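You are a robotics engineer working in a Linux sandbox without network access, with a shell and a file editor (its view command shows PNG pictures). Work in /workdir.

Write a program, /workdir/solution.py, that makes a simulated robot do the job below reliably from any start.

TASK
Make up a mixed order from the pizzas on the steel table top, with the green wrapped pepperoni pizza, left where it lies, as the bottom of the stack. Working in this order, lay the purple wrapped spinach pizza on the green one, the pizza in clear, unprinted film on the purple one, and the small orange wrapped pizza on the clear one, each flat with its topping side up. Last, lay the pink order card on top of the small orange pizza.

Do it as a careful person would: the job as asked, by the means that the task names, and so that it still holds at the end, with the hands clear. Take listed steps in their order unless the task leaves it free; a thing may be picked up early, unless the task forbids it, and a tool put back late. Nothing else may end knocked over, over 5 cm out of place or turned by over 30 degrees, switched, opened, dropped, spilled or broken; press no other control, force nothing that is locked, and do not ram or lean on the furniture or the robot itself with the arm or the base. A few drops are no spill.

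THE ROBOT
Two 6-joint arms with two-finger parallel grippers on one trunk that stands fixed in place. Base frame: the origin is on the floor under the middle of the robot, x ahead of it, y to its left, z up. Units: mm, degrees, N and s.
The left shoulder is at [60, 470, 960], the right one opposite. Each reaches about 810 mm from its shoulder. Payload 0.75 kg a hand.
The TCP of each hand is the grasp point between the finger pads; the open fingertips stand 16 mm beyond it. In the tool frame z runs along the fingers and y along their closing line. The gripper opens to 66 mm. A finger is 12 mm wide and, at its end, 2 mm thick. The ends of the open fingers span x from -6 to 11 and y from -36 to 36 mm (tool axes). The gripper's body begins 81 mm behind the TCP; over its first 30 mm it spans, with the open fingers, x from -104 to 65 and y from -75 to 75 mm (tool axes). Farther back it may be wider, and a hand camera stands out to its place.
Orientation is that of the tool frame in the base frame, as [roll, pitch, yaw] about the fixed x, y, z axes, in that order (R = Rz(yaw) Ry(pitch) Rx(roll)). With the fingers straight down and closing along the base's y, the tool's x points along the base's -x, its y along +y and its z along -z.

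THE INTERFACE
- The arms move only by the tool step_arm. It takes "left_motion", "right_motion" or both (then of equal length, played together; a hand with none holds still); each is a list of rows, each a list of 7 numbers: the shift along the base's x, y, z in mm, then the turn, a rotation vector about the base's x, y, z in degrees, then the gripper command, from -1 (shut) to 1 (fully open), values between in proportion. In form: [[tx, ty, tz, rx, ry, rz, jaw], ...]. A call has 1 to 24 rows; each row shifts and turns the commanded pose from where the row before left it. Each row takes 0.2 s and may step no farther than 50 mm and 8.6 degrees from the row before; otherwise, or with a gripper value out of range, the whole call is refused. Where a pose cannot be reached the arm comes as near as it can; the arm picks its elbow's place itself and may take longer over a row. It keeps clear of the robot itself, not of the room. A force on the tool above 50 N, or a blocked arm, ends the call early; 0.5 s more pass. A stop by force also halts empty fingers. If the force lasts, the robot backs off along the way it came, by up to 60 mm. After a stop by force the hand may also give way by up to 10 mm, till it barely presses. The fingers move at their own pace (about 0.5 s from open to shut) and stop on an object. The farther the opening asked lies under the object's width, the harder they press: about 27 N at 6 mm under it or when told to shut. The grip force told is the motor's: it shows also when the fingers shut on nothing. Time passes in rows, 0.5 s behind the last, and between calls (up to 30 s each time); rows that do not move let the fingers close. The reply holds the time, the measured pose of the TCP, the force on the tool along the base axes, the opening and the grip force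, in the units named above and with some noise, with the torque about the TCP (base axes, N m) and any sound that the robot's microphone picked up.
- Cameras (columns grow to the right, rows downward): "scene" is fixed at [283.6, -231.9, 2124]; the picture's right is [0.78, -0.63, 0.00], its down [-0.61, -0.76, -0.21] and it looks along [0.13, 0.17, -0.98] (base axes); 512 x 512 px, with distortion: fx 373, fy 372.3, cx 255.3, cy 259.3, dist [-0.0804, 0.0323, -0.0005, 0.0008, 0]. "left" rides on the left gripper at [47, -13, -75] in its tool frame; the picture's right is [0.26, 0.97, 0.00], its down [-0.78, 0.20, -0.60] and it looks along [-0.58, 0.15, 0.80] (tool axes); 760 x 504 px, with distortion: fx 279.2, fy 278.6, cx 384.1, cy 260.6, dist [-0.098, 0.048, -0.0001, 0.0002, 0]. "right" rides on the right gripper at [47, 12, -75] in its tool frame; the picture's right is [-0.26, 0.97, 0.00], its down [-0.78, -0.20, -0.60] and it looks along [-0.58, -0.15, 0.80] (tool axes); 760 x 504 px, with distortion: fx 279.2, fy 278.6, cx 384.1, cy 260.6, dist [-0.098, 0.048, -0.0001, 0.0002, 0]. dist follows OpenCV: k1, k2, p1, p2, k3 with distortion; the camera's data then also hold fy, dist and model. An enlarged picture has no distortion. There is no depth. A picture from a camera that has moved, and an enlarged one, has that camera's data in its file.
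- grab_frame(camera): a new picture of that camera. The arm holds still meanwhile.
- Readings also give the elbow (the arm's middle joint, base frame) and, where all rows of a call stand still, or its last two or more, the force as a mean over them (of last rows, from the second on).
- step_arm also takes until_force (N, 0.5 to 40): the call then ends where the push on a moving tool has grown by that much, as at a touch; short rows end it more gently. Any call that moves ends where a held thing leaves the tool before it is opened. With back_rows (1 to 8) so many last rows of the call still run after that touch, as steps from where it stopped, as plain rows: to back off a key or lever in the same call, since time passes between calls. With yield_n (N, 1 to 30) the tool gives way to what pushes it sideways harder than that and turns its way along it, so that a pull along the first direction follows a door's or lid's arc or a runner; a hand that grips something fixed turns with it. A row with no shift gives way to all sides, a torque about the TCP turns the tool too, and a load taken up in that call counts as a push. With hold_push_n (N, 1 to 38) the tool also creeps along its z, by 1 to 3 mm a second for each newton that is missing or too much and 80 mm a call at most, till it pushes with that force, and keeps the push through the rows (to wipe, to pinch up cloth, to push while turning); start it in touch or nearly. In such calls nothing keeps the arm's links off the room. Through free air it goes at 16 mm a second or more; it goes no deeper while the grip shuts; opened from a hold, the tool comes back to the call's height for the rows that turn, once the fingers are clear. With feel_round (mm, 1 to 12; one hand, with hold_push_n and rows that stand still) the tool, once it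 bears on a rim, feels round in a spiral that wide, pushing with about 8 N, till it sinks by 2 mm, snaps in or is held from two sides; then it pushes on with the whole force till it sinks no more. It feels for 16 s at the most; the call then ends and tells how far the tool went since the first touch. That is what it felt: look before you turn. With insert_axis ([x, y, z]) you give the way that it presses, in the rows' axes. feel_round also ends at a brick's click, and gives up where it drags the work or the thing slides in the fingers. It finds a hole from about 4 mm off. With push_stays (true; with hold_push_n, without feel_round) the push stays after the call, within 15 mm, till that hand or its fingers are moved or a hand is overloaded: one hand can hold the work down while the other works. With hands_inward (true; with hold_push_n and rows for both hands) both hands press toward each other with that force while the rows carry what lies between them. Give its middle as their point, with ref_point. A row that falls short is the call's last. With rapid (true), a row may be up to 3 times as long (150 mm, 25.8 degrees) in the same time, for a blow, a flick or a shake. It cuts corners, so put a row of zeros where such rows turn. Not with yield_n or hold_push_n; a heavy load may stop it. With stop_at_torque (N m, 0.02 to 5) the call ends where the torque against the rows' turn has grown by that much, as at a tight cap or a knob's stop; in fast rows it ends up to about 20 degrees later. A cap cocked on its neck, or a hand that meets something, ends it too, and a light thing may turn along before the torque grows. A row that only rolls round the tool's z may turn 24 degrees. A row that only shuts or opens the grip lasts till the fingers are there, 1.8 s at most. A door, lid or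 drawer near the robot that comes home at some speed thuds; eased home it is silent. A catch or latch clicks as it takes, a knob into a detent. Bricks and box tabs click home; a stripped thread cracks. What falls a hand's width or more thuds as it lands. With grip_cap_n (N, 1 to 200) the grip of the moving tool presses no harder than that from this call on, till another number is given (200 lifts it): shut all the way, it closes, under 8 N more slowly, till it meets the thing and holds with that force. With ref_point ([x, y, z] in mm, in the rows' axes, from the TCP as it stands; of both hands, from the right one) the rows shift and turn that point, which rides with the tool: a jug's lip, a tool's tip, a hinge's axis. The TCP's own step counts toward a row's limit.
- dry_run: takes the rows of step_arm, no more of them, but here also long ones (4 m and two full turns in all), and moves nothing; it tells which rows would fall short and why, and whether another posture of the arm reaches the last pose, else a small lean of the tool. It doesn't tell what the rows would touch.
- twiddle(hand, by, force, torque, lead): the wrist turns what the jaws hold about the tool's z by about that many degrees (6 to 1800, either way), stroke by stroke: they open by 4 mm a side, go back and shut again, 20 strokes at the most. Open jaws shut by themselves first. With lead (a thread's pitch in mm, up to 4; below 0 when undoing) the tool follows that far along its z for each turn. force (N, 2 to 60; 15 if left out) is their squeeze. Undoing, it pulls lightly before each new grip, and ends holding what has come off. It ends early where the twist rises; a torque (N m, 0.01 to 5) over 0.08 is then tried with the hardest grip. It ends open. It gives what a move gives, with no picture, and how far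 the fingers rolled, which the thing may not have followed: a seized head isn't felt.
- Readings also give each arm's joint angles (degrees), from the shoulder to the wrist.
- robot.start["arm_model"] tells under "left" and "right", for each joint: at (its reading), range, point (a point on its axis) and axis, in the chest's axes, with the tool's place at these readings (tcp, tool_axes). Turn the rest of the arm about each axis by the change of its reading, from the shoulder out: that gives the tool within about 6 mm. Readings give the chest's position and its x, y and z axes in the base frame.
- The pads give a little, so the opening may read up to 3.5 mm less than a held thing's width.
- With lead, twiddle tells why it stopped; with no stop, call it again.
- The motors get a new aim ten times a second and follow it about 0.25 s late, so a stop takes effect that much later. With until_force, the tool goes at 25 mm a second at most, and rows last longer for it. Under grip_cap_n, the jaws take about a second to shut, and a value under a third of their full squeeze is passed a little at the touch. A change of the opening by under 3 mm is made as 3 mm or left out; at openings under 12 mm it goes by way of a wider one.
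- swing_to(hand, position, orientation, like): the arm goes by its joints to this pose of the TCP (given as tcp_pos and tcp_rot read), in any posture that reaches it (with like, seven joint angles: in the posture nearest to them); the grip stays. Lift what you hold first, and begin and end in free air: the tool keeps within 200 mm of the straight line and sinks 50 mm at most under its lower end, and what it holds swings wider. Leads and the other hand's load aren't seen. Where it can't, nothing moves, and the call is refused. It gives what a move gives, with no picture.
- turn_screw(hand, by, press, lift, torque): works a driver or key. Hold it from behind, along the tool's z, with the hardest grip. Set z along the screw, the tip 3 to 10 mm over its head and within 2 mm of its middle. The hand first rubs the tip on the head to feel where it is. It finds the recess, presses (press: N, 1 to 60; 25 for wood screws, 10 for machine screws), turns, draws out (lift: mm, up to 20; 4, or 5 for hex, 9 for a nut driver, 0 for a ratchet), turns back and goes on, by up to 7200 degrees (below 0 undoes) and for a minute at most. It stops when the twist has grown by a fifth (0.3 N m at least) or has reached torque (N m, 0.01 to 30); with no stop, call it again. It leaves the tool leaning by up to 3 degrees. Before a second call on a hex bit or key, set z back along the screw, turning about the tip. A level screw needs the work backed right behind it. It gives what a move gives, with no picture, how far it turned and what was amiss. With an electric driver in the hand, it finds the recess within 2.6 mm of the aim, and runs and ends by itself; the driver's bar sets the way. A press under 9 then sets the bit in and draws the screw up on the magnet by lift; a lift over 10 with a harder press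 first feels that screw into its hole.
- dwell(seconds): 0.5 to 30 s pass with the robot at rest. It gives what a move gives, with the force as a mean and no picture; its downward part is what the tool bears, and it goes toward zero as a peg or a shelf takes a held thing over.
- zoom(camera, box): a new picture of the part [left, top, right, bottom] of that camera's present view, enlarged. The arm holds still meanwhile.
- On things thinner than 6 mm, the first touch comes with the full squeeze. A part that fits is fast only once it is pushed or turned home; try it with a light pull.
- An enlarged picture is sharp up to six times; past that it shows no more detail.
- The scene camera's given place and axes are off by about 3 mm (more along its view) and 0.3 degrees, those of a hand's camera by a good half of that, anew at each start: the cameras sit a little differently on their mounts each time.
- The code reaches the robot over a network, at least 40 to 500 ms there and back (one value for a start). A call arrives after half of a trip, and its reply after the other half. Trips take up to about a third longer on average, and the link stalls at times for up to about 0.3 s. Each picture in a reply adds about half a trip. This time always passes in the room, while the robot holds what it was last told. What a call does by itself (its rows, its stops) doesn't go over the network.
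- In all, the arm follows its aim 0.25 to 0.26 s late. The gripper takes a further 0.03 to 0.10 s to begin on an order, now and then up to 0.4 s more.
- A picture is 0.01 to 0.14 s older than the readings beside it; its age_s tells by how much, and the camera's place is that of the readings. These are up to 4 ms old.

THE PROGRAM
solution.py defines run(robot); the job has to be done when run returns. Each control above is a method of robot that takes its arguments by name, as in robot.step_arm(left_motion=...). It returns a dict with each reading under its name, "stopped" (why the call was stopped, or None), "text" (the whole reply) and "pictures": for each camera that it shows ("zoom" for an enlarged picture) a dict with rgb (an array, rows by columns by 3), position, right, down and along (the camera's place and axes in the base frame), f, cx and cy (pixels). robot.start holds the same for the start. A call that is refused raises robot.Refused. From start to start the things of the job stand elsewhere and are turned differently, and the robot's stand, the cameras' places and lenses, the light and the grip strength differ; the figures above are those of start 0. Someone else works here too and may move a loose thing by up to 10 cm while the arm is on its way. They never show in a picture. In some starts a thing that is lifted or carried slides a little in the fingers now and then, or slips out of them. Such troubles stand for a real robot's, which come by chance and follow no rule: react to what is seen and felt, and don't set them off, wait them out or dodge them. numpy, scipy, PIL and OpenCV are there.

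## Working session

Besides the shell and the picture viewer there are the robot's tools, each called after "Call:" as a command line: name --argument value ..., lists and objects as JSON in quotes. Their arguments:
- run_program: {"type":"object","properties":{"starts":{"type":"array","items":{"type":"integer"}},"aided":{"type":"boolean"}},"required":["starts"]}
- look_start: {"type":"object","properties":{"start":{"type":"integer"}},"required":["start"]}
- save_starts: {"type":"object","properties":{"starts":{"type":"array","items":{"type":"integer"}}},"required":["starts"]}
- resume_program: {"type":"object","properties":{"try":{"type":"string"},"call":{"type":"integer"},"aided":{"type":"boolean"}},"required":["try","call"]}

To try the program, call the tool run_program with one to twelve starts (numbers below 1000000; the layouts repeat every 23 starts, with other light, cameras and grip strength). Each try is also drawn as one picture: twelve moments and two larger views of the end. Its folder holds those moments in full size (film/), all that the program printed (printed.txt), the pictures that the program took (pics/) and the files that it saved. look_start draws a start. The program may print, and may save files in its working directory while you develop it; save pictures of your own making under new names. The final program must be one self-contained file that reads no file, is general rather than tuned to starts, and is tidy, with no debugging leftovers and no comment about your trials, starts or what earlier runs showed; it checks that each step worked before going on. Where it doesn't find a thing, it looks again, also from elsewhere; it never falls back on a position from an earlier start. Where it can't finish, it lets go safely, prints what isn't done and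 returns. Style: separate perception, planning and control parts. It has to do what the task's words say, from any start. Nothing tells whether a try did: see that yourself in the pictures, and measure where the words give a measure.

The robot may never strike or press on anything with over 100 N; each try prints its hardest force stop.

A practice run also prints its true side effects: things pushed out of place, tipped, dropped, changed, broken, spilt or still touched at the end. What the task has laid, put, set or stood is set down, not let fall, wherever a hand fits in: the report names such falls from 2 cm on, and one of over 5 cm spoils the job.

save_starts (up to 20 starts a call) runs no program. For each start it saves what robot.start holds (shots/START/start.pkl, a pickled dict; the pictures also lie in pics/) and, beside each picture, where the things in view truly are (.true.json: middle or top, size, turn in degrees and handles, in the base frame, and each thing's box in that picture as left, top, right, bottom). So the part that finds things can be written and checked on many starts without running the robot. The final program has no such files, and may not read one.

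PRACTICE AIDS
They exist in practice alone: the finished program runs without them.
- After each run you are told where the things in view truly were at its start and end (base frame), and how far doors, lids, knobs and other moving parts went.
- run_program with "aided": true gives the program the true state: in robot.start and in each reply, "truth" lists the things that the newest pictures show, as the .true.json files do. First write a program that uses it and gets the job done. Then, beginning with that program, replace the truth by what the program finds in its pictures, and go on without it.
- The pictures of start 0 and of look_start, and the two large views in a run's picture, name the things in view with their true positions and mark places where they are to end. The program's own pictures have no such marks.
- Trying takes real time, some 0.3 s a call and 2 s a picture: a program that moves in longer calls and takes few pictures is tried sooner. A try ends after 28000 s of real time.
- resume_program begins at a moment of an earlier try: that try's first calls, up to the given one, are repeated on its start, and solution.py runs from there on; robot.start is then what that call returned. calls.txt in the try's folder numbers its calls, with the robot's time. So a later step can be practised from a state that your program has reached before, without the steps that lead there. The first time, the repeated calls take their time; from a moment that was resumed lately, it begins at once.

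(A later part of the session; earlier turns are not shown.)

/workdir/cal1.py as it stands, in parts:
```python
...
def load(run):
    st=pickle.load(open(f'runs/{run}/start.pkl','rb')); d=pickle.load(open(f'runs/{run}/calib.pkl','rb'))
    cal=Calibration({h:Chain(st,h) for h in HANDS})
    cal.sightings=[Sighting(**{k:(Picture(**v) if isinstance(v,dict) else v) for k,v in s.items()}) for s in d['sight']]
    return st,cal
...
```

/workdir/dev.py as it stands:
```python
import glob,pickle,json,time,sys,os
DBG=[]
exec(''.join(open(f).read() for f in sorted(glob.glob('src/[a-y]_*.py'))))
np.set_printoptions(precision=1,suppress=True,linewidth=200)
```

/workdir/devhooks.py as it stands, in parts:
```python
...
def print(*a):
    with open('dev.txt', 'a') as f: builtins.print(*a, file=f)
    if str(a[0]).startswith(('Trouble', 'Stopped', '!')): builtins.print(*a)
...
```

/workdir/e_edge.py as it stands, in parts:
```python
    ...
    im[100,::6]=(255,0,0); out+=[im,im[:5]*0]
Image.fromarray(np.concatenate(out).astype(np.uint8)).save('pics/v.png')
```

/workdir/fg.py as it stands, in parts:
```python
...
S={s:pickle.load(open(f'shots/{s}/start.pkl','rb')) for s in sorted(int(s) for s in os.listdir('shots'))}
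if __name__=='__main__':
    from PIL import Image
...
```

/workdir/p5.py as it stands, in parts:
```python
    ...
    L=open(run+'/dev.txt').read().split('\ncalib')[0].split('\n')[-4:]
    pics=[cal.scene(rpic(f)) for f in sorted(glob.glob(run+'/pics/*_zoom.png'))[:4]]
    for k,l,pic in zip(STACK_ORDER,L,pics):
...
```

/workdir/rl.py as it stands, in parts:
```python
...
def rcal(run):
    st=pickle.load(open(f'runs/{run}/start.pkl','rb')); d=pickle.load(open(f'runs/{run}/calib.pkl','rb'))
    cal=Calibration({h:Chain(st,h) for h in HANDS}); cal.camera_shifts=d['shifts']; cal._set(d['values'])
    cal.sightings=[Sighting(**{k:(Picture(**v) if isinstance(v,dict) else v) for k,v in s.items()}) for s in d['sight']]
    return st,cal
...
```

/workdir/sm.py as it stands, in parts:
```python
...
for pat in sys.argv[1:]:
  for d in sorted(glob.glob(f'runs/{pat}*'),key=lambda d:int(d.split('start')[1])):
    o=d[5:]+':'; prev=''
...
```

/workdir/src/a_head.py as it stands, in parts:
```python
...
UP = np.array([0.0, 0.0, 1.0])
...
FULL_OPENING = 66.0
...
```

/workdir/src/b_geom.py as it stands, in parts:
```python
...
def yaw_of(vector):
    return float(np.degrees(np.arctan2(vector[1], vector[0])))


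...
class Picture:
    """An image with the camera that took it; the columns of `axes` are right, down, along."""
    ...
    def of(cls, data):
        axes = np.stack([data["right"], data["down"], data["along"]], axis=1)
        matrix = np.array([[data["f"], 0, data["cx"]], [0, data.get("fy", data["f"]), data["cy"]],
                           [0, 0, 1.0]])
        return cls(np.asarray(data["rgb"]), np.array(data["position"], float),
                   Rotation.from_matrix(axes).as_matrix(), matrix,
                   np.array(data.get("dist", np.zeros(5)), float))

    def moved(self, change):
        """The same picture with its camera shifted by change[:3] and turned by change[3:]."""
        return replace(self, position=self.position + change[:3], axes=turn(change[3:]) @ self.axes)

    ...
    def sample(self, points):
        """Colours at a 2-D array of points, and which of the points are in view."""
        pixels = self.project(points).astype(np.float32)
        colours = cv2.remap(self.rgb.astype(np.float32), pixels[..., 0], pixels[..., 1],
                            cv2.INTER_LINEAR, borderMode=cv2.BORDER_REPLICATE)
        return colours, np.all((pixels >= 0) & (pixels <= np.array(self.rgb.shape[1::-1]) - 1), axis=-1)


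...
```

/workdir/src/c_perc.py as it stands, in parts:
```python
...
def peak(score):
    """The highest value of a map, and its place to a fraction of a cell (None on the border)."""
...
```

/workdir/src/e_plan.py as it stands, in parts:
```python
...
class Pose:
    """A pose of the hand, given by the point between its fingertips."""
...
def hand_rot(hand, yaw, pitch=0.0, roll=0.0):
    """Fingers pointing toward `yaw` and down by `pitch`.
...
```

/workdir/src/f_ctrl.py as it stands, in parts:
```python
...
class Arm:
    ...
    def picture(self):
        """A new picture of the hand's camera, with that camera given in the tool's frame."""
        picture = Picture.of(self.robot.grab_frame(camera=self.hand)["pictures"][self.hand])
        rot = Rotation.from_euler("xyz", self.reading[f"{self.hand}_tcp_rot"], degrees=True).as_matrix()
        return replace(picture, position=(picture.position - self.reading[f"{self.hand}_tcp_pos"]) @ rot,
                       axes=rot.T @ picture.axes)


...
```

Call:
run_program --starts '[32,77,85,48,23,39,13,19,15,28,52,9]' --aided true

```text
start 32: the program ran to its end; ended at 423 s after 418 calls; force stops 0; side effects: none; picture: runs/027_start32/film.png
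truly, at the start (base frame, mm): wrapped pizza middle [685.0, 213.0, 912.0], turned 174.0 degrees; wrapped pizza middle [659.0, -69.0, 912.0], turned 174.0 degrees; clear-wrapped pizza middle [724.0, 520.0, 909.0], turned 170.0 degrees; small wrapped pizza middle [615.0, -355.0, 913.0], turned 174.0 degrees; order card middle [559.0, -513.0, 903.0], turned -96.0 degrees
truly, at the end (base frame, mm): wrapped pizza middle [685.0, 213.0, 912.0], turned 174.0 degrees; wrapped pizza middle [659.0, -69.0, 912.0], turned 174.0 degrees; clear-wrapped pizza middle [724.0, 520.0, 909.0], turned 170.0 degrees; small wrapped pizza middle [607.0, -364.0, 913.0], turned 170.0 degrees; order card middle [547.0, -521.0, 903.0], turned -97.0 degrees; piece of crust middle [655.0, -649.0, 912.0]; scrap tub middle [653.0, -683.0, 942.0], turned -96.0 degrees; piece of crust middle [649.0, -716.0, 911.0]

start 77: the program ran to its end; ended at 438 s after 415 calls; force stops 1, the hardest at 65 N; side effects: frozen small is still touched; picture: runs/027_start77/film.png
truly, at the start (base frame, mm): wrapped pizza middle [621.0, 159.0, 905.0], turned -179.0 degrees; wrapped pizza middle [625.0, -146.0, 905.0], turned -179.0 degrees; clear-wrapped pizza middle [566.0, 458.0, 903.0], turned -179.0 degrees; small wrapped pizza middle [624.0, -446.0, 907.0], turned -179.0 degrees; order card middle [573.0, -602.0, 896.0], turned -89.0 degrees
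truly, at the end (base frame, mm): wrapped pizza middle [621.0, 159.0, 905.0], turned -179.0 degrees; wrapped pizza middle [625.0, -146.0, 905.0], turned -179.0 degrees; clear-wrapped pizza middle [566.0, 458.0, 903.0], turned -179.0 degrees; small wrapped pizza middle [621.0, -446.0, 907.0], turned -177.0 degrees; order card middle [586.0, -603.0, 896.0], turned -89.0 degrees; piece of crust middle [685.0, -727.0, 905.0]; scrap tub middle [686.0, -760.0, 935.0], turned -89.0 degrees; piece of crust middle [686.0, -794.0, 904.0]

start 85: the program ran to its end; ended at 484 s after 419 calls; force stops 0; side effects: none; picture: runs/027_start85/film.png
truly, at the start (base frame, mm): wrapped pizza middle [657.0, 239.0, 919.0], turned 179.0 degrees; wrapped pizza middle [649.0, -36.0, 919.0], turned 179.0 degrees; clear-wrapped pizza middle [665.0, 575.0, 916.0], turned 93.0 degrees; small wrapped pizza middle [633.0, -333.0, 920.0], turned 179.0 degrees; order card middle [590.0, -495.0, 911.0], turned -91.0 degrees
truly, at the end (base frame, mm): wrapped pizza middle [657.0, 239.0, 919.0], turned 179.0 degrees; wrapped pizza middle [649.0, -36.0, 919.0], turned 179.0 degrees; clear-wrapped pizza middle [665.0, 575.0, 916.0], turned 93.0 degrees; small wrapped pizza middle [610.0, -343.0, 920.0], turned 172.0 degrees; order card middle [599.0, -506.0, 911.0], turned -94.0 degrees; piece of crust middle [697.0, -624.0, 919.0]; scrap tub middle [697.0, -657.0, 949.0], turned -91.0 degrees; piece of crust middle [697.0, -690.0, 918.0]

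start 48: the program ran to its end; ended at 413 s after 418 calls; force stops 0; side effects: none; picture: runs/027_start48/film.png
truly, at the start (base frame, mm): wrapped pizza middle [625.0, 167.0, 905.0], turned 176.0 degrees; wrapped pizza middle [600.0, -107.0, 905.0], turned 176.0 degrees; clear-wrapped pizza middle [657.0, 479.0, 903.0], turned 78.0 degrees; small wrapped pizza middle [568.0, -403.0, 906.0], turned 176.0 degrees; order card middle [515.0, -561.0, 897.0], turned -94.0 degrees
truly, at the end (base frame, mm): wrapped pizza middle [625.0, 167.0, 905.0], turned 176.0 degrees; wrapped pizza middle [600.0, -107.0, 905.0], turned 176.0 degrees; clear-wrapped pizza middle [657.0, 479.0, 903.0], turned 78.0 degrees; small wrapped pizza middle [564.0, -408.0, 906.0], turned 171.0 degrees; order card middle [513.0, -561.0, 897.0], turned -96.0 degrees; piece of crust middle [614.0, -696.0, 905.0]; scrap tub middle [612.0, -730.0, 935.0], turned -94.0 degrees; piece of crust middle [610.0, -763.0, 905.0]

start 23: the program ran to its end; ended at 116 s after 100 calls; force stops 1, the hardest at 52 N; side effects: frozen small tipped; frozen small on the floor; frozen small was dropped, not set down; picture: runs/027_start23/film.png
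truly, at the start (base frame, mm): wrapped pizza middle [595.0, 200.0, 907.0], turned 177.0 degrees; wrapped pizza middle [580.0, -104.0, 907.0], turned 177.0 degrees; clear-wrapped pizza middle [559.0, 502.0, 905.0], turned 177.0 degrees; small wrapped pizza middle [560.0, -404.0, 909.0], turned 177.0 degrees; order card middle [500.0, -556.0, 898.0], turned -93.0 degrees
truly, at the end (base frame, mm): 
! heard thud, thud 111.4

start 39: the program ran to its end; ended at 543 s after 419 calls; force stops 0; side effects: none; picture: runs/027_start39/film.png
truly, at the start (base frame, mm): wrapped pizza middle [657.0, 239.0, 919.0], turned 179.0 degrees; wrapped pizza middle [649.0, -36.0, 919.0], turned 179.0 degrees; clear-wrapped pizza middle [665.0, 575.0, 916.0], turned 93.0 degrees; small wrapped pizza middle [633.0, -334.0, 920.0], turned 179.0 degrees; order card middle [590.0, -495.0, 911.0], turned -91.0 degrees
truly, at the end (base frame, mm): wrapped pizza middle [657.0, 239.0, 919.0], turned 179.0 degrees; wrapped pizza middle [649.0, -36.0, 919.0], turned 179.0 degrees; clear-wrapped pizza middle [665.0, 575.0, 916.0], turned 93.0 degrees; small wrapped pizza middle [626.0, -391.0, 920.0], turned 178.0 degrees; order card middle [599.0, -553.0, 911.0], turned -100.0 degrees; piece of crust middle [697.0, -624.0, 919.0]; scrap tub middle [697.0, -657.0, 949.0], turned -91.0 degrees; piece of crust middle [697.0, -690.0, 918.0]

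start 13: the program ran to its end; ended at 473 s after 414 calls; force stops 0; side effects: none; picture: runs/027_start13/film.png
truly, at the start (base frame, mm): wrapped pizza middle [632.0, 116.0, 903.0], turned -178.0 degrees; wrapped pizza middle [646.0, -167.0, 903.0], turned -178.0 degrees; clear-wrapped pizza middle [575.0, 439.0, 901.0], turned -178.0 degrees; small wrapped pizza middle [643.0, -456.0, 904.0], turned -178.0 degrees; order card middle [610.0, -620.0, 895.0], turned -88.0 degrees
truly, at the end (base frame, mm): wrapped pizza middle [632.0, 116.0, 903.0], turned -178.0 degrees; wrapped pizza middle [646.0, -167.0, 903.0], turned -178.0 degrees; clear-wrapped pizza middle [575.0, 439.0, 901.0], turned -178.0 degrees; small wrapped pizza middle [625.0, -466.0, 904.0], turned 177.0 degrees; order card middle [614.0, -628.0, 895.0], turned -90.0 degrees; piece of crust middle [724.0, -742.0, 903.0]; scrap tub middle [726.0, -775.0, 933.0], turned -88.0 degrees; piece of crust middle [728.0, -809.0, 903.0]

start 19: the program ran to its end; ended at 432 s after 416 calls; force stops 0; side effects: none; picture: runs/027_start19/film.png
truly, at the start (base frame, mm): wrapped pizza middle [622.0, 141.0, 920.0], turned -89.0 degrees; wrapped pizza middle [620.0, -161.0, 920.0], turned 90.0 degrees; clear-wrapped pizza middle [532.0, 486.0, 917.0], turned -16.0 degrees; small wrapped pizza middle [594.0, -475.0, 921.0], turned -180.0 degrees; order card middle [542.0, -630.0, 911.0], turned -90.0 degrees
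truly, at the end (base frame, mm): wrapped pizza middle [622.0, 141.0, 920.0], turned -89.0 degrees; wrapped pizza middle [620.0, -161.0, 920.0], turned 90.0 degrees; clear-wrapped pizza middle [532.0, 486.0, 917.0], turned -16.0 degrees; small wrapped pizza middle [580.0, -467.0, 921.0], turned -174.0 degrees; order card middle [543.0, -627.0, 911.0], turned -90.0 degrees; piece of crust middle [653.0, -756.0, 919.0]; scrap tub middle [654.0, -789.0, 949.0], turned -90.0 degrees; piece of crust middle [654.0, -823.0, 919.0]

start 15: the program ran to its end; ended at 198 s after 169 calls; force stops 0; side effects: none; picture: runs/027_start15/film.png
truly, at the start (base frame, mm): wrapped pizza middle [597.0, 253.0, 911.0], turned -177.0 degrees; wrapped pizza middle [614.0, -40.0, 911.0], turned -86.0 degrees; clear-wrapped pizza middle [604.0, 587.0, 909.0], turned 113.0 degrees; small wrapped pizza middle [613.0, -319.0, 912.0], turned -177.0 degrees; order card middle [581.0, -484.0, 903.0], turned -87.0 degrees
truly, at the end (base frame, mm): wrapped pizza middle [597.0, 253.0, 911.0], turned -177.0 degrees; wrapped pizza middle [614.0, -40.0, 911.0], turned -86.0 degrees; clear-wrapped pizza middle [604.0, 587.0, 909.0], turned 113.0 degrees; small wrapped pizza middle [597.0, -323.0, 912.0], turned -176.0 degrees; order card middle [556.0, -485.0, 903.0], turned -87.0 degrees; piece of crust middle [697.0, -604.0, 911.0]; scrap tub middle [699.0, -638.0, 941.0], turned -87.0 degrees; piece of crust middle [701.0, -671.0, 911.0]

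start 28: the program ran to its end; ended at 422 s after 415 calls; force stops 0; side effects: none; picture: runs/027_start28/film.png
truly, at the start (base frame, mm): wrapped pizza middle [617.0, 259.0, 919.0], turned -176.0 degrees; wrapped pizza middle [638.0, -40.0, 919.0], turned -176.0 degrees; clear-wrapped pizza middle [596.0, 582.0, 917.0], turned 2.0 degrees; small wrapped pizza middle [653.0, -345.0, 920.0], turned -176.0 degrees; order card middle [610.0, -503.0, 910.0], turned -86.0 degrees
truly, at the end (base frame, mm): wrapped pizza middle [617.0, 259.0, 919.0], turned -176.0 degrees; wrapped pizza middle [638.0, -40.0, 919.0], turned -176.0 degrees; clear-wrapped pizza middle [596.0, 582.0, 917.0], turned 2.0 degrees; small wrapped pizza middle [646.0, -349.0, 920.0], turned -177.0 degrees; order card middle [605.0, -506.0, 910.0], turned -87.0 degrees; piece of crust middle [729.0, -621.0, 918.0]; scrap tub middle [731.0, -655.0, 948.0], turned -86.0 degrees; piece of crust middle [734.0, -688.0, 918.0]

start 52: the program ran to its end; ended at 242 s after 203 calls; force stops 1, the hardest at 64 N; side effects: none; picture: runs/027_start52/film.png
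truly, at the start (base frame, mm): wrapped pizza middle [615.0, 185.0, 904.0], turned 176.0 degrees; wrapped pizza middle [592.0, -119.0, 904.0], turned 176.0 degrees; clear-wrapped pizza middle [585.0, 488.0, 902.0], turned 176.0 degrees; small wrapped pizza middle [566.0, -418.0, 905.0], turned 176.0 degrees; order card middle [503.0, -569.0, 895.0], turned -94.0 degrees
truly, at the end (base frame, mm): wrapped pizza middle [615.0, 185.0, 904.0], turned 176.0 degrees; wrapped pizza middle [592.0, -119.0, 904.0], turned 176.0 degrees; clear-wrapped pizza middle [585.0, 488.0, 902.0], turned 176.0 degrees; small wrapped pizza middle [546.0, -417.0, 905.0], turned 175.0 degrees; order card middle [476.0, -564.0, 895.0], turned -94.0 degrees; piece of crust middle [603.0, -703.0, 904.0]; scrap tub middle [601.0, -736.0, 934.0], turned -94.0 degrees; piece of crust middle [599.0, -770.0, 903.0]

start 9: the program ran to its end; ended at 454 s after 407 calls; force stops 0; side effects: none; picture: runs/027_start9/film.png
truly, at the start (base frame, mm): wrapped pizza middle [685.0, 213.0, 912.0], turned 174.0 degrees; wrapped pizza middle [659.0, -69.0, 912.0], turned 174.0 degrees; clear-wrapped pizza middle [724.0, 520.0, 909.0], turned 170.0 degrees; small wrapped pizza middle [615.0, -355.0, 913.0], turned 174.0 degrees; order card middle [559.0, -513.0, 903.0], turned -96.0 degrees
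truly, at the end (base frame, mm): wrapped pizza middle [685.0, 213.0, 912.0], turned 174.0 degrees; wrapped pizza middle [659.0, -69.0, 912.0], turned 174.0 degrees; clear-wrapped pizza middle [724.0, 520.0, 909.0], turned 170.0 degrees; small wrapped pizza middle [596.0, -364.0, 913.0], turned 169.0 degrees; order card middle [532.0, -519.0, 903.0], turned -99.0 degrees; piece of crust middle [655.0, -649.0, 912.0]; scrap tub middle [653.0, -683.0, 942.0], turned -96.0 degrees; piece of crust middle [649.0, -716.0, 911.0]
```

```bash
cd /workdir && cat > xs.py <<'E'
import sys,glob,re,collections
n=collections.Counter(); tilt=collections.Counter(); jam=collections.Counter(); sq=collections.Counter(); st=collections.Counter(); dr=collections.Counter()
for d in sorted(glob.glob(f'runs/{sys.argv[1]}*')):
    for l in open(d+'/dev.txt'):
        if not l.startswith('X '): continue
        m=l.split()[1]; S=re.findall(r'(\w):w(-?\d+),d(\d+),t(\w+),p(-?\d+)(,STOP)?',l)
        if not S: print(d,l.strip()[:150]); continue
        n[m]+=1; tilt[m]+=any(s[3]!='None' and int(s[3])>4 for s in S); dr[m]+=any(s[0]=='P' and int(s[2])>2 for s in S)
        a=any(int(s[2])>5 for s in S if s[0]!='P') or any(int(s[2])>18 for s in S); b=any(s[0] in 'GP' and abs(int(s[1]))>2 for s in S); c=any(s[5] for s in S)
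        sq[m]+=a; jam[m]+=b; st[m]+=c
        if a or c or b and m!='light': print(d[9:],l.strip())
for m in n: print(m,n[m],'tilt',tilt[m],'squirt',sq[m],'jam',jam[m],'stop',st[m],'dragged',dr[m])
E
python3 xs.py 027; tail -n 12 runs/027_start23/dev.txt | cut -c1-400; grep 'X ' runs/027_start32/dev.txt | head -n 14
```

```text
start13 X low g:w8,d0,t1,p0 g:w2,d0,t1,p0 G:w-0,d7,t8,p0 P:w-0,d0,t2,p1 r:w4,d1,t7,p0 r:w10,d0,t8,p0 r:w16,d0,t8,p0 r:w46,d0,t8,p0
runs/027_start15 X far
runs/027_start23 X trouble the right arm stopped: stopped in row 4 (right hand): the force on the tool passed its limit at 52 N (the readings are from after the stop);
runs/027_start23 X gone
start39 X low g:w7,d0,t1,p0 g:w2,d0,t2,p0 G:w-0,d31,t0,p0 P:w-0,d0,t0,p3 r:w4,d0,t0,p0 r:w10,d0,t0,p-1 r:w16,d0,t0,p-1 r:w47,d0,t0,p-1
start39 X low g:w7,d0,t1,p0 g:w2,d0,t2,p0 G:w-0,d8,t8,p0 P:w-0,d1,t0,p2 r:w4,d0,t1,p0 r:w10,d0,t1,p0 r:w16,d0,t1,p0 r:w47,d0,t1,p0
start39 X low g:w7,d0,t1,p0 g:w2,d1,t8,p0 G:w-0,d14,t0,p0 P:w-0,d0,t0,p2 r:w4,d0,t0,p0 r:w10,d0,t0,p-1 r:w16,d0,t0,p-1 r:w47,d0,t0,p-1
start52 X low g:w8,d0,t1,p0 g:w2,d0,t1,p0 G:w-0,d0,t1,p0 P:w-0,d3,t1,p0 r:w3,d0,t1,p0 r:w8,d0,t1,p0 r:w14,d0,t1,p0 r:w36,d0,t1,p0,STOP
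runs/027_start52 X far
start77 X light g:w8,d7,t1,p0 g:w2,d0,t1,p0 G:w-0,d1,t1,p0 P:w-0,d13,t1,p0 r:w4,d0,t1,p0 r:w10,d0,t1,p0 r:w16,d0,t1,p0 r:w45,d0,t1,p0
start77 X low g:w8,d0,t1,p0 g:w3,d0,t1,p0 G:w-0,d0,t1,p0 P:w-0,d1,t1,p0 r:w4,d0,t1,p0 r:w9,d0,t1,p0 r:w14,d1,t1,p0 r:w38,d1,t1,p0,STOP
start85 X high g:w8,d14,t0,p3 g:w2,d0,t0,p4 G:w-0,d0,t0,p4 P:w-0,d0,t0,p3 r:w4,d0,t0,p3 r:w10,d0,t1,p1 r:w16,d0,t1,p0 r:w47,d0,t1,p0
runs/027_start9 X far
light 78 tilt 9 squirt 1 jam 0 stop 0 dragged 35
low 78 tilt 4 squirt 4 jam 0 stop 2 dragged 28
high 81 tilt 2 squirt 1 jam 0 stop 0 dragged 0
reset 20 tilt 0 squirt 0 jam 0 stop 0 dragged 0
calib [-5.3 -0.5  1.2  0.7  0.3  0.2 -0.1] [-0.4 -0.1  0.5  2.  -0.9  3.2 -1.2  3.   2.   0.1 -0.2  1.1  0.1 -1.5 -0.2  0.  -0. ] [-1.7  0.7  0.1  4.6  1.7 -2.9  1.9 -4.6 -2.2  0.6 -0.7  1.6  1.6 -1.7 -0.1 -0.2 -0. ] {'left': (array([-1.1, -0.6,  0.6]), array([0.3, 0.2, 0.2])), 'right': (array([1.5, 1.9, 0.2]), array([1.6, 0.6, 3.9]))} [0.47, 0.24, 0.45, 0.36, 0.52, 0.45, 0.29, 0.24, 0.34, 0.33, 0
table [496.9  52.  894.7] -2.756988065336598
seen card [ 495.3 -560.7  894.7]  (array([1., 1.]), 0.82) ('err', [-4.7, -4.7, -3.3], 63.5, 'tilt', 1)
  107 r T [ 440. -399.  917.] err [1.  0.7 0.5] q [ 28  21 155  24 -88  91] w 66.0 
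X trouble the right arm stopped: stopped in row 4 (right hand): the force on the tool passed its limit at 52 N (the readings are from after the stop); the commanded pose is now the measured one
  109 r F [ 451. -398.  913.] err [0. 0. 0.] q [ 27  22 153  22 -86  89] w 66.0 {'left_mean force': [0.19, 2.07, 3.81], 'right_mean force': [-5.25, 0.73, 2.54], 'stops so far': '1, the hardest at 52 N'}
  110 r F [ 451. -398.  913.] err [0. 0. 0.] q [ 27  22 153  22 -86  89] w 66.0 {'left_mean force': [0.05, 2.42, 3.65], 'right_mean force': [-5.33, 0.29, 2.64], 'stops so far': '1, the hardest at 52 N'}
  111 r F [ 396. -396.  914.] err [-0.3 -1.2  1.6] q [ 37  20 162  32 -93  94] w 66.0 {'heard': 'thud, thud', 'stops so far': '1, the hardest at 52 N'}
! heard thud, thud 111.4
  114 r F [ 396. -397. 1095.] err [-0.9  1.1  4.8] q [ 37 -34 152  55 -46  43] w 66.0 {'stops so far': '1, the hardest at 52 N'}
  116 r s [ 382. -534. 1095.] err [ 2.6  0.6 -6.4] q [ -9 -42 158  -5 -26  92] w 66.0 {'stops so far': '1, the hardest at 52 N'}
X gone
X high g:w8,d4,t0,p1 g:w2,d0,t0,p3 G:w-1,d0,t0,p4 P:w-1,d0,t0,p3 r:w4,d0,t0,p3 r:w10,d0,t0,p1 r:w16,d0,t1,p0 r:w46,d0,t1,p0
X low g:w8,d0,t1,p0 g:w2,d0,t1,p0 G:w-1,d1,t1,p0 P:w-1,d2,t1,p0 r:w4,d0,t1,p0 r:w10,d0,t1,p0 r:w16,d0,t1,p0 r:w46,d0,t1,p0
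X light g:w8,d0,t1,p0 g:w2,d0,t1,p0 G:w-0,d0,t1,p0 P:w-0,d3,t1,p0 r:w4,d0,t1,p0 r:w10,d0,t1,p0 r:w16,d0,t1,p0 r:w46,d0,t1,p0
X light g:w8,d0,t1,p0 g:w2,d0,t1,p0 G:w-0,d0,t1,p0 P:w-0,d13,t1,p0 r:w4,d0,t1,p0 r:w10,d0,t1,p0 r:w16,d0,t1,p0 r:w46,d0,t1,p0
X high g:w8,d0,t0,p1 g:w2,d0,t0,p3 G:w-1,d0,t0,p2 P:w-1,d0,t0,p4 r:w4,d0,t0,p3 r:w10,d0,t0,p2 r:w16,d0,t1,p0 r:w46,d0,t1,p0
X high g:w8,d0,t0,p1 g:w2,d0,t0,p2 G:w-1,d0,t0,p2 P:w-1,d0,t0,p3 r:w4,d0,t0,p3 r:w10,d0,t0,p2 r:w16,d0,t1,p0 r:w46,d0,t1,p0
X light g:w8,d0,t1,p0 g:w2,d0,t1,p0 G:w-0,d0,t1,p0 P:w-0,d3,t1,p0 r:w4,d0,t1,p0 r:w10,d0,t1,p0 r:w16,d0,t1,p0 r:w46,d0,t1,p0
X low g:w8,d0,t1,p0 g:w2,d0,t1,p0 G:w-1,d1,t1,p0 P:w-1,d14,t1,p0 r:w4,d1,t1,p0 r:w10,d0,t1,p0 r:w16,d0,t1,p0 r:w46,d0,t1,p0
X high g:w8,d0,t0,p1 g:w2,d0,t0,p2 G:w-1,d0,t0,p3 P:w-1,d0,t0,p3 r:w4,d0,t0,p3 r:w10,d0,t0,p2 r:w16,d1,t0,p1 r:w46,d1,t1,p0
X low g:w8,d0,t1,p0 g:w2,d0,t1,p0 G:w-1,d1,t1,p0 P:w-1,d2,t0,p0 r:w4,d1,t1,p0 r:w10,d0,t1,p0 r:w16,d0,t1,p0 r:w46,d0,t1,p0
X low g:w8,d0,t1,p0 g:w2,d0,t1,p0 G:w-1,d4,t1,p0 P:w-1,d4,t0,p0 r:w4,d0,t1,p0 r:w10,d0,t1,p0 r:w16,d0,t1,p0 r:w46,d0,t1,p0
X light g:w8,d0,t1,p0 g:w2,d0,t1,p0 G:w-0,d0,t1,p0 P:w-0,d2,t1,p0 r:w4,d0,t1,p0 r:w10,d0,t1,p0 r:w16,d0,t1,p0 r:w46,d0,t1,p0
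X high g:w8,d0,t1,p0 g:w2,d0,t0,p2 G:w-1,d0,t0,p2 P:w-1,d0,t0,p3 r:w4,d1,t0,p3 r:w10,d0,t0,p1 r:w16,d0,t1,p0 r:w46,d0,t1,p0
X light g:w8,d0,t1,p0 g:w2,d0,t1,p0 G:w-0,d0,t1,p0 P:w-0,d2,t1,p0 r:w4,d0,t1,p0 r:w10,d0,t1,p0 r:w16,d0,t1,p0 r:w46,d0,t1,p0
```

```bash
cd /workdir && cat runs/026_start77/pics/$(ls runs/026_start77/pics | grep 'zoom.json' | sed -n 60p); cat > ft.py <<'E'
exec(open('dev.py').read())
import re
def cases(pat):
    for d in sorted(glob.glob(f'runs/{pat}*')):
        vals=pickle.load(open(d+'/calib.pkl','rb'))['values']
        Z=sorted(f for f in os.listdir(d+'/pics') if f.endswith('zoom.png'))
        calls=[l.split() for l in open(d+'/calls.txt')]; zt=[float(c[1]) for c in calls if c[3]=='zoom']
        L=open(d+'/dev.txt').read().split('\n')
        for i,l in enumerate(L):
            if l.startswith(('gripped','pinched')):
                P=[re.match(r'\s+(\d+) (\w) \w \[(.*?)\] err \[(.*?)\]',L[j]) for j in (i-3,i-1)]
                if not all(P): continue
                v=lambda s:np.array(s.split(),float)
                tip=v(P[0][3])+v(P[0][4]); yaw=yaw_of(v(P[1][3])-v(P[0][3])); hand={'l':'left','r':'right'}[P[0][2]]
                k=max(j for j,t in enumerate(zt) if t<float(P[1][1])-1)
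                data=json.load(open(f'{d}/pics/{Z[k][:-4]}.json')); data['rgb']=cv2.imread(f'{d}/pics/{Z[k]}')[...,::-1]
                yield d[5:],l[:28],hand,Picture.of(data).moved(vals[1:7]),Pose(tip,hand_rot(hand,yaw))
if __name__=='__main__' and sys.argv[0]=='ft.py':
    ims=[]
    for name,l,hand,pic,pose in list(cases('019'))[::2][:40]:
        a,b=np.mgrid[25:-45:-0.35,-35:35:0.35]
        pts=pose.tip+UP*34+a[...,None]*pose.ahead+b[...,None]*pose.rot[:,0]
        im=np.clip(pic.sample(pts)[0]*1.8,0,255).astype(np.uint8); im[71,::6]=(255,0,0); im[::6,100]=(255,0,0)
        cv2.putText(im,name[9:]+hand[0]+l[:2],(2,12),0,.45,(255,255,0)); ims.append(im)
    cv2.imwrite('pics/v.png',np.vstack([np.hstack(ims[i:i+8]) for i in range(0,40,8)])[...,::-1])
E
python3 ft.py
```

```text
{"position": [831.7, 302.1, 2112.8], "right": [-0.5501, 0.8351, 0.0], "down": [0.7857, 0.5175, -0.3388], "along": [-0.283, -0.1864, -0.9409], "f": 1198.6, "cx": 516.1, "cy": 245.9, "age_s": 0.091}
```

View /workdir/pics/v.png

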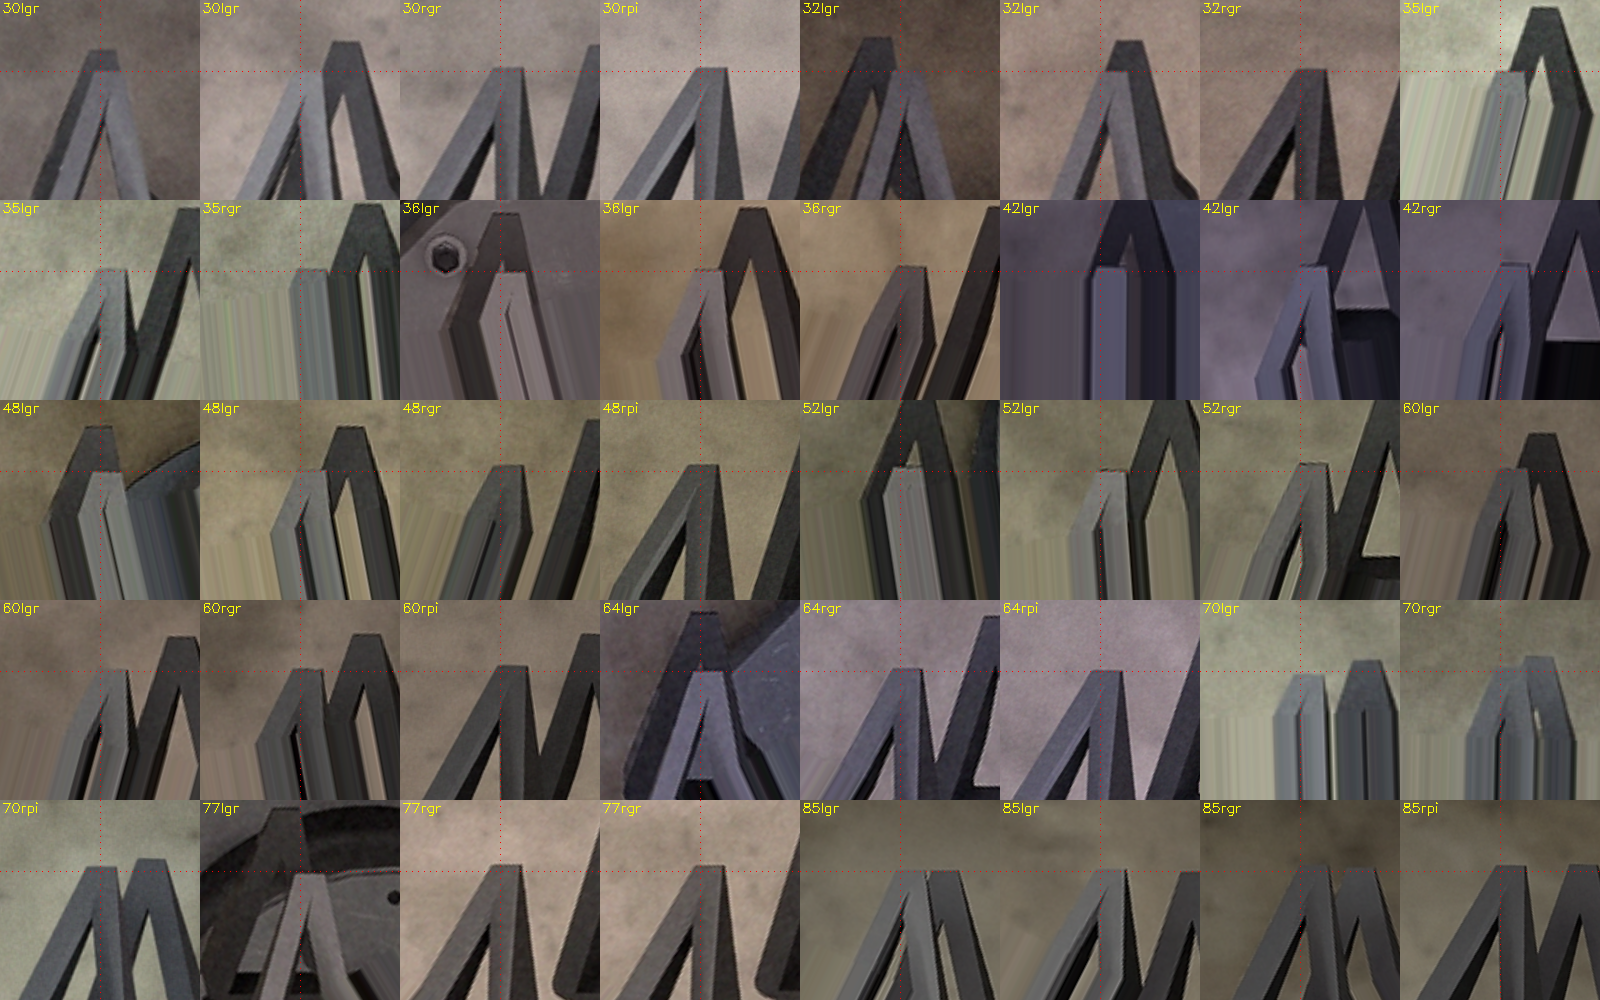

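```bash
cd /workdir && cat > ft2.py <<'E'
exec(open('ft.py').read())
def fingertip_lead(picture, tip, rot):
    ahead, across = np.mgrid[-9:9.1:0.25, -12:16:0.5]
    top = tip + UP * (FULL_OPENING / 2 + 1)
    grey = picture.sample(top + ahead[..., None] * rot[:, 2] + across[..., None] * rot[:, 0])[0].mean(axis=2)
    step = np.abs(ndimage.uniform_filter1d(ndimage.gaussian_filter1d(grey, 2, axis=0, order=1), 19, axis=1))
    strength, place = peak(step[6:-6, 14:-14])
    return strength * 4, place is not None and (-7.5 + place[0] / 4), place is not None and (-5 + place[1] / 2)
import collections
R=collections.defaultdict(list); last=None
for pat in ('012','019','026'):
  for name,l,hand,pic,pose in cases(pat):
    s,a,b=fingertip_lead(pic,pose.tip,pose.rot)
    if name!=last: print(); print(name,pic.position.round()[:2],end=' '); last=name
    print(f'{hand[0]}{l[0]} {a:+.1f}({s:.0f})',end=' '); R[hand,l[0]].append(a)
print()
for k,v in R.items(): print(k,len(v),np.percentile(v,[0,5,25,50,75,95,100]))
E
python3 ft2.py
```

```text
012_start101 [ 781. -217.] lg +1.0(14) lg +1.3(14) lg +0.7(9) lg +1.3(18) rg +1.6(11) rg +1.4(13) rp +1.1(14) 
012_start13 [ 622. -243.] lg +0.4(11) lg -0.8(9) lg +0.7(8) rg +2.1(11) rg +1.1(15) rp +0.3(23) 
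012_start15 [794. 211.] lg +1.2(23) lg +0.8(23) lg +2.5(7) lg +1.8(17) rg +2.7(15) rg +2.1(19) rp +2.7(21) 
012_start18 [921. 309.] lg +0.5(28) lg -0.4(27) lg +0.7(30) rg +1.9(26) rg +0.7(23) rp +2.7(35) 
012_start19 [  84. -118.] lg +0.6(5) lg +3.5(6) lg +0.8(9) rg +1.2(24) rg +0.7(22) rp +2.9(5) rp +3.3(9) 
012_start23 [500. 119.] lg +6.4(18) lg +6.9(17) lg +0.8(6) rg +2.2(13) rg +1.6(13) rp +1.8(26) 
012_start28 [101. 134.] lg +1.7(9) lg +1.0(4) lg -6.8(2) lg +2.1(2) rg +1.3(36) rg +1.3(32) rp +1.5(7) 
012_start37 [818. 129.] lg +1.9(21) lg -0.1(21) lg +1.5(21) lg +0.6(18) rg +1.1(19) rg -0.1(18) rp +0.7(27) 
012_start39 [ 330. -191.] lg +0.5(15) lg -0.3(9) lg -0.2(4) lg +0.0(3) rg +2.0(15) rg +1.4(14) rp +2.1(17) rp +2.9(19) 
012_start47 [802.  53.] lg -0.2(24) lg -0.9(23) lg +1.2(21) rg +2.3(22) rg +1.8(21) rp +4.1(24) 
012_start54 [374.  32.] lg +0.4(6) lg +0.0(5) lg +0.2(4) rg +0.7(1) rg +1.5(5) rp +2.1(21) 
012_start76 [ 783. -273.] lg +1.5(3) lg +0.4(5) lg +0.8(9) rg +1.6(14) rg +0.4(17) rp +5.5(2) 
019_start30 [663. 266.] lg +0.3(10) lg +0.5(13) lg +0.7(3) rg +1.3(18) rg +1.6(15) rp +1.9(21) rp +1.6(27) 
019_start32 [718. 396.] lg +0.4(3) lg +0.3(4) lg +1.3(13) lg +0.1(15) rg +1.4(20) rg +1.1(19) 
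019_start35 [839. -53.] lg +0.0(13) lg -0.0(16) lg +1.4(9) lg +1.3(11) rg +2.8(21) rg +1.2(15) rp +1.9(28) 
019_start36 [828. 154.] lg -0.3(23) lg -0.5(23) lg +0.1(10) rg +3.3(23) rg +2.1(18) rp +3.3(25) 
019_start42 [968.  -1.] lg +1.5(19) lg +0.3(24) lg +1.7(17) rg +3.5(10) rg +3.3(11) rp +4.1(16) 
019_start48 [757. 205.] lg -0.1(22) lg +1.0(23) lg +0.2(6) lg +1.2(11) rg +2.5(18) rg +2.5(18) rp +2.6(24) rp +2.5(26) 
019_start52 [902.  86.] lg +1.3(20) lg +0.4(22) lg -0.0(18) rg +3.2(16) rg +3.3(20) rp +3.0(29) 
019_start60 [703. -31.] lg +1.3(6) lg +0.0(7) lg +0.9(7) lg +0.9(4) rg +1.2(19) rg +1.1(16) rp +2.3(23) 
019_start64 [791. 292.] lg +0.9(23) lg +0.1(24) lg +0.2(18) rg +1.3(18) rg +1.2(16) rp +0.6(22) 
019_start70 [ 528. -250.] lg +0.0(2) lg -0.7(10) lg +0.2(17) rg +0.0(5) rg +1.9(11) rp +1.9(24) 
019_start77 [832. 303.] lg +0.4(29) lg -0.6(29) lg +1.7(26) rg +2.6(32) rg +2.0(24) rg +2.3(27) rp +3.0(28) 
019_start85 [477.  -1.] lg +0.0(6) lg +0.0(6) lg +1.0(8) lg +1.2(6) rg +0.0(2) rg +1.1(4) rp +2.3(15) rp +1.5(13) 
026_start13 [ 622. -240.] lg +0.0(12) lg +0.1(10) lg -0.1(7) rp +2.2(25) rg +0.5(15) rg +0.4(13) rp +2.2(25) 
026_start15 [794. 210.] lg +2.1(21) lg +0.3(23) lg +2.1(8) lg +1.9(18) rp +2.4(20) rp +1.1(20) rp +0.8(23) rg +1.9(26) rp +1.9(26) 
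026_start19 [  83. -118.] lg +1.4(6) lg +0.8(18) lg +1.1(13) rp +2.1(12) rg +1.0(24) rg -0.2(22) rp -3.2(2) 
026_start23 [500. 119.] lg +6.0(19) lg +7.2(20) lg +1.2(5) rp +0.3(25) rg +0.7(13) rg +0.6(14) rp +0.8(23) 
026_start28 [101. 137.] lg -0.5(8) lg -0.7(4) lg -0.3(3) lg -0.4(2) rp +2.0(8) rg +2.0(34) rg +1.7(34) rp +1.7(15) 
026_start32 [718. 397.] lg +1.9(3) lg +7.2(2) lg +1.8(12) lg +1.7(13) rp +3.4(23) rg +2.9(18) rp +3.7(18) 
026_start48 [757. 205.] lg +0.5(22) lg +0.9(26) lg +0.5(4) lg +1.7(13) rp +1.7(22) rp +1.6(25) rp +1.7(26) rg +1.1(18) rp +2.0(27) 
026_start52 [902.  87.] lg +0.9(20) lg +0.0(21) lg +0.8(15) rp +0.9(29) rp -0.2(22) rg +1.8(18) rg +0.5(17) rp +1.6(24) 
026_start54 [374.  31.] lg +0.8(6) lg +0.0(3) lg +0.4(3) rp +1.1(19) rp -0.3(18) rp +0.8(17) rg +1.3(3) rp +0.9(22) 
026_start76 [ 782. -271.] lg +0.8(3) lg -1.4(5) lg +0.6(10) rp +2.6(6) rp +0.7(13) rp +0.1(19) rg +0.5(6) rp +1.0(17) 
026_start77 [832. 304.] lg +0.0(31) lg -0.4(27) lg +0.3(28) rp +4.1(33) rp +4.1(26) rp +4.9(26) rg +3.8(29) rp +4.2(28) 
026_start85 [478.  -2.] lg +0.0(7) lg +0.0(7) lg -0.0(8) lg -0.0(6) rp +0.9(7) rp -0.5(15) rp +0.1(21) rg +0.8(16) rp +0.2(20) 
('left', 'g') 123 [-6.8 -0.6  0.   0.5  1.2  2.5  7.2]
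('right', 'g') 66 [-0.2  0.1  1.1  1.4  2.1  3.3  3.8]
('right', 'p') 65 [-3.2 -0.1  0.9  1.9  2.7  4.1  5.5]
```

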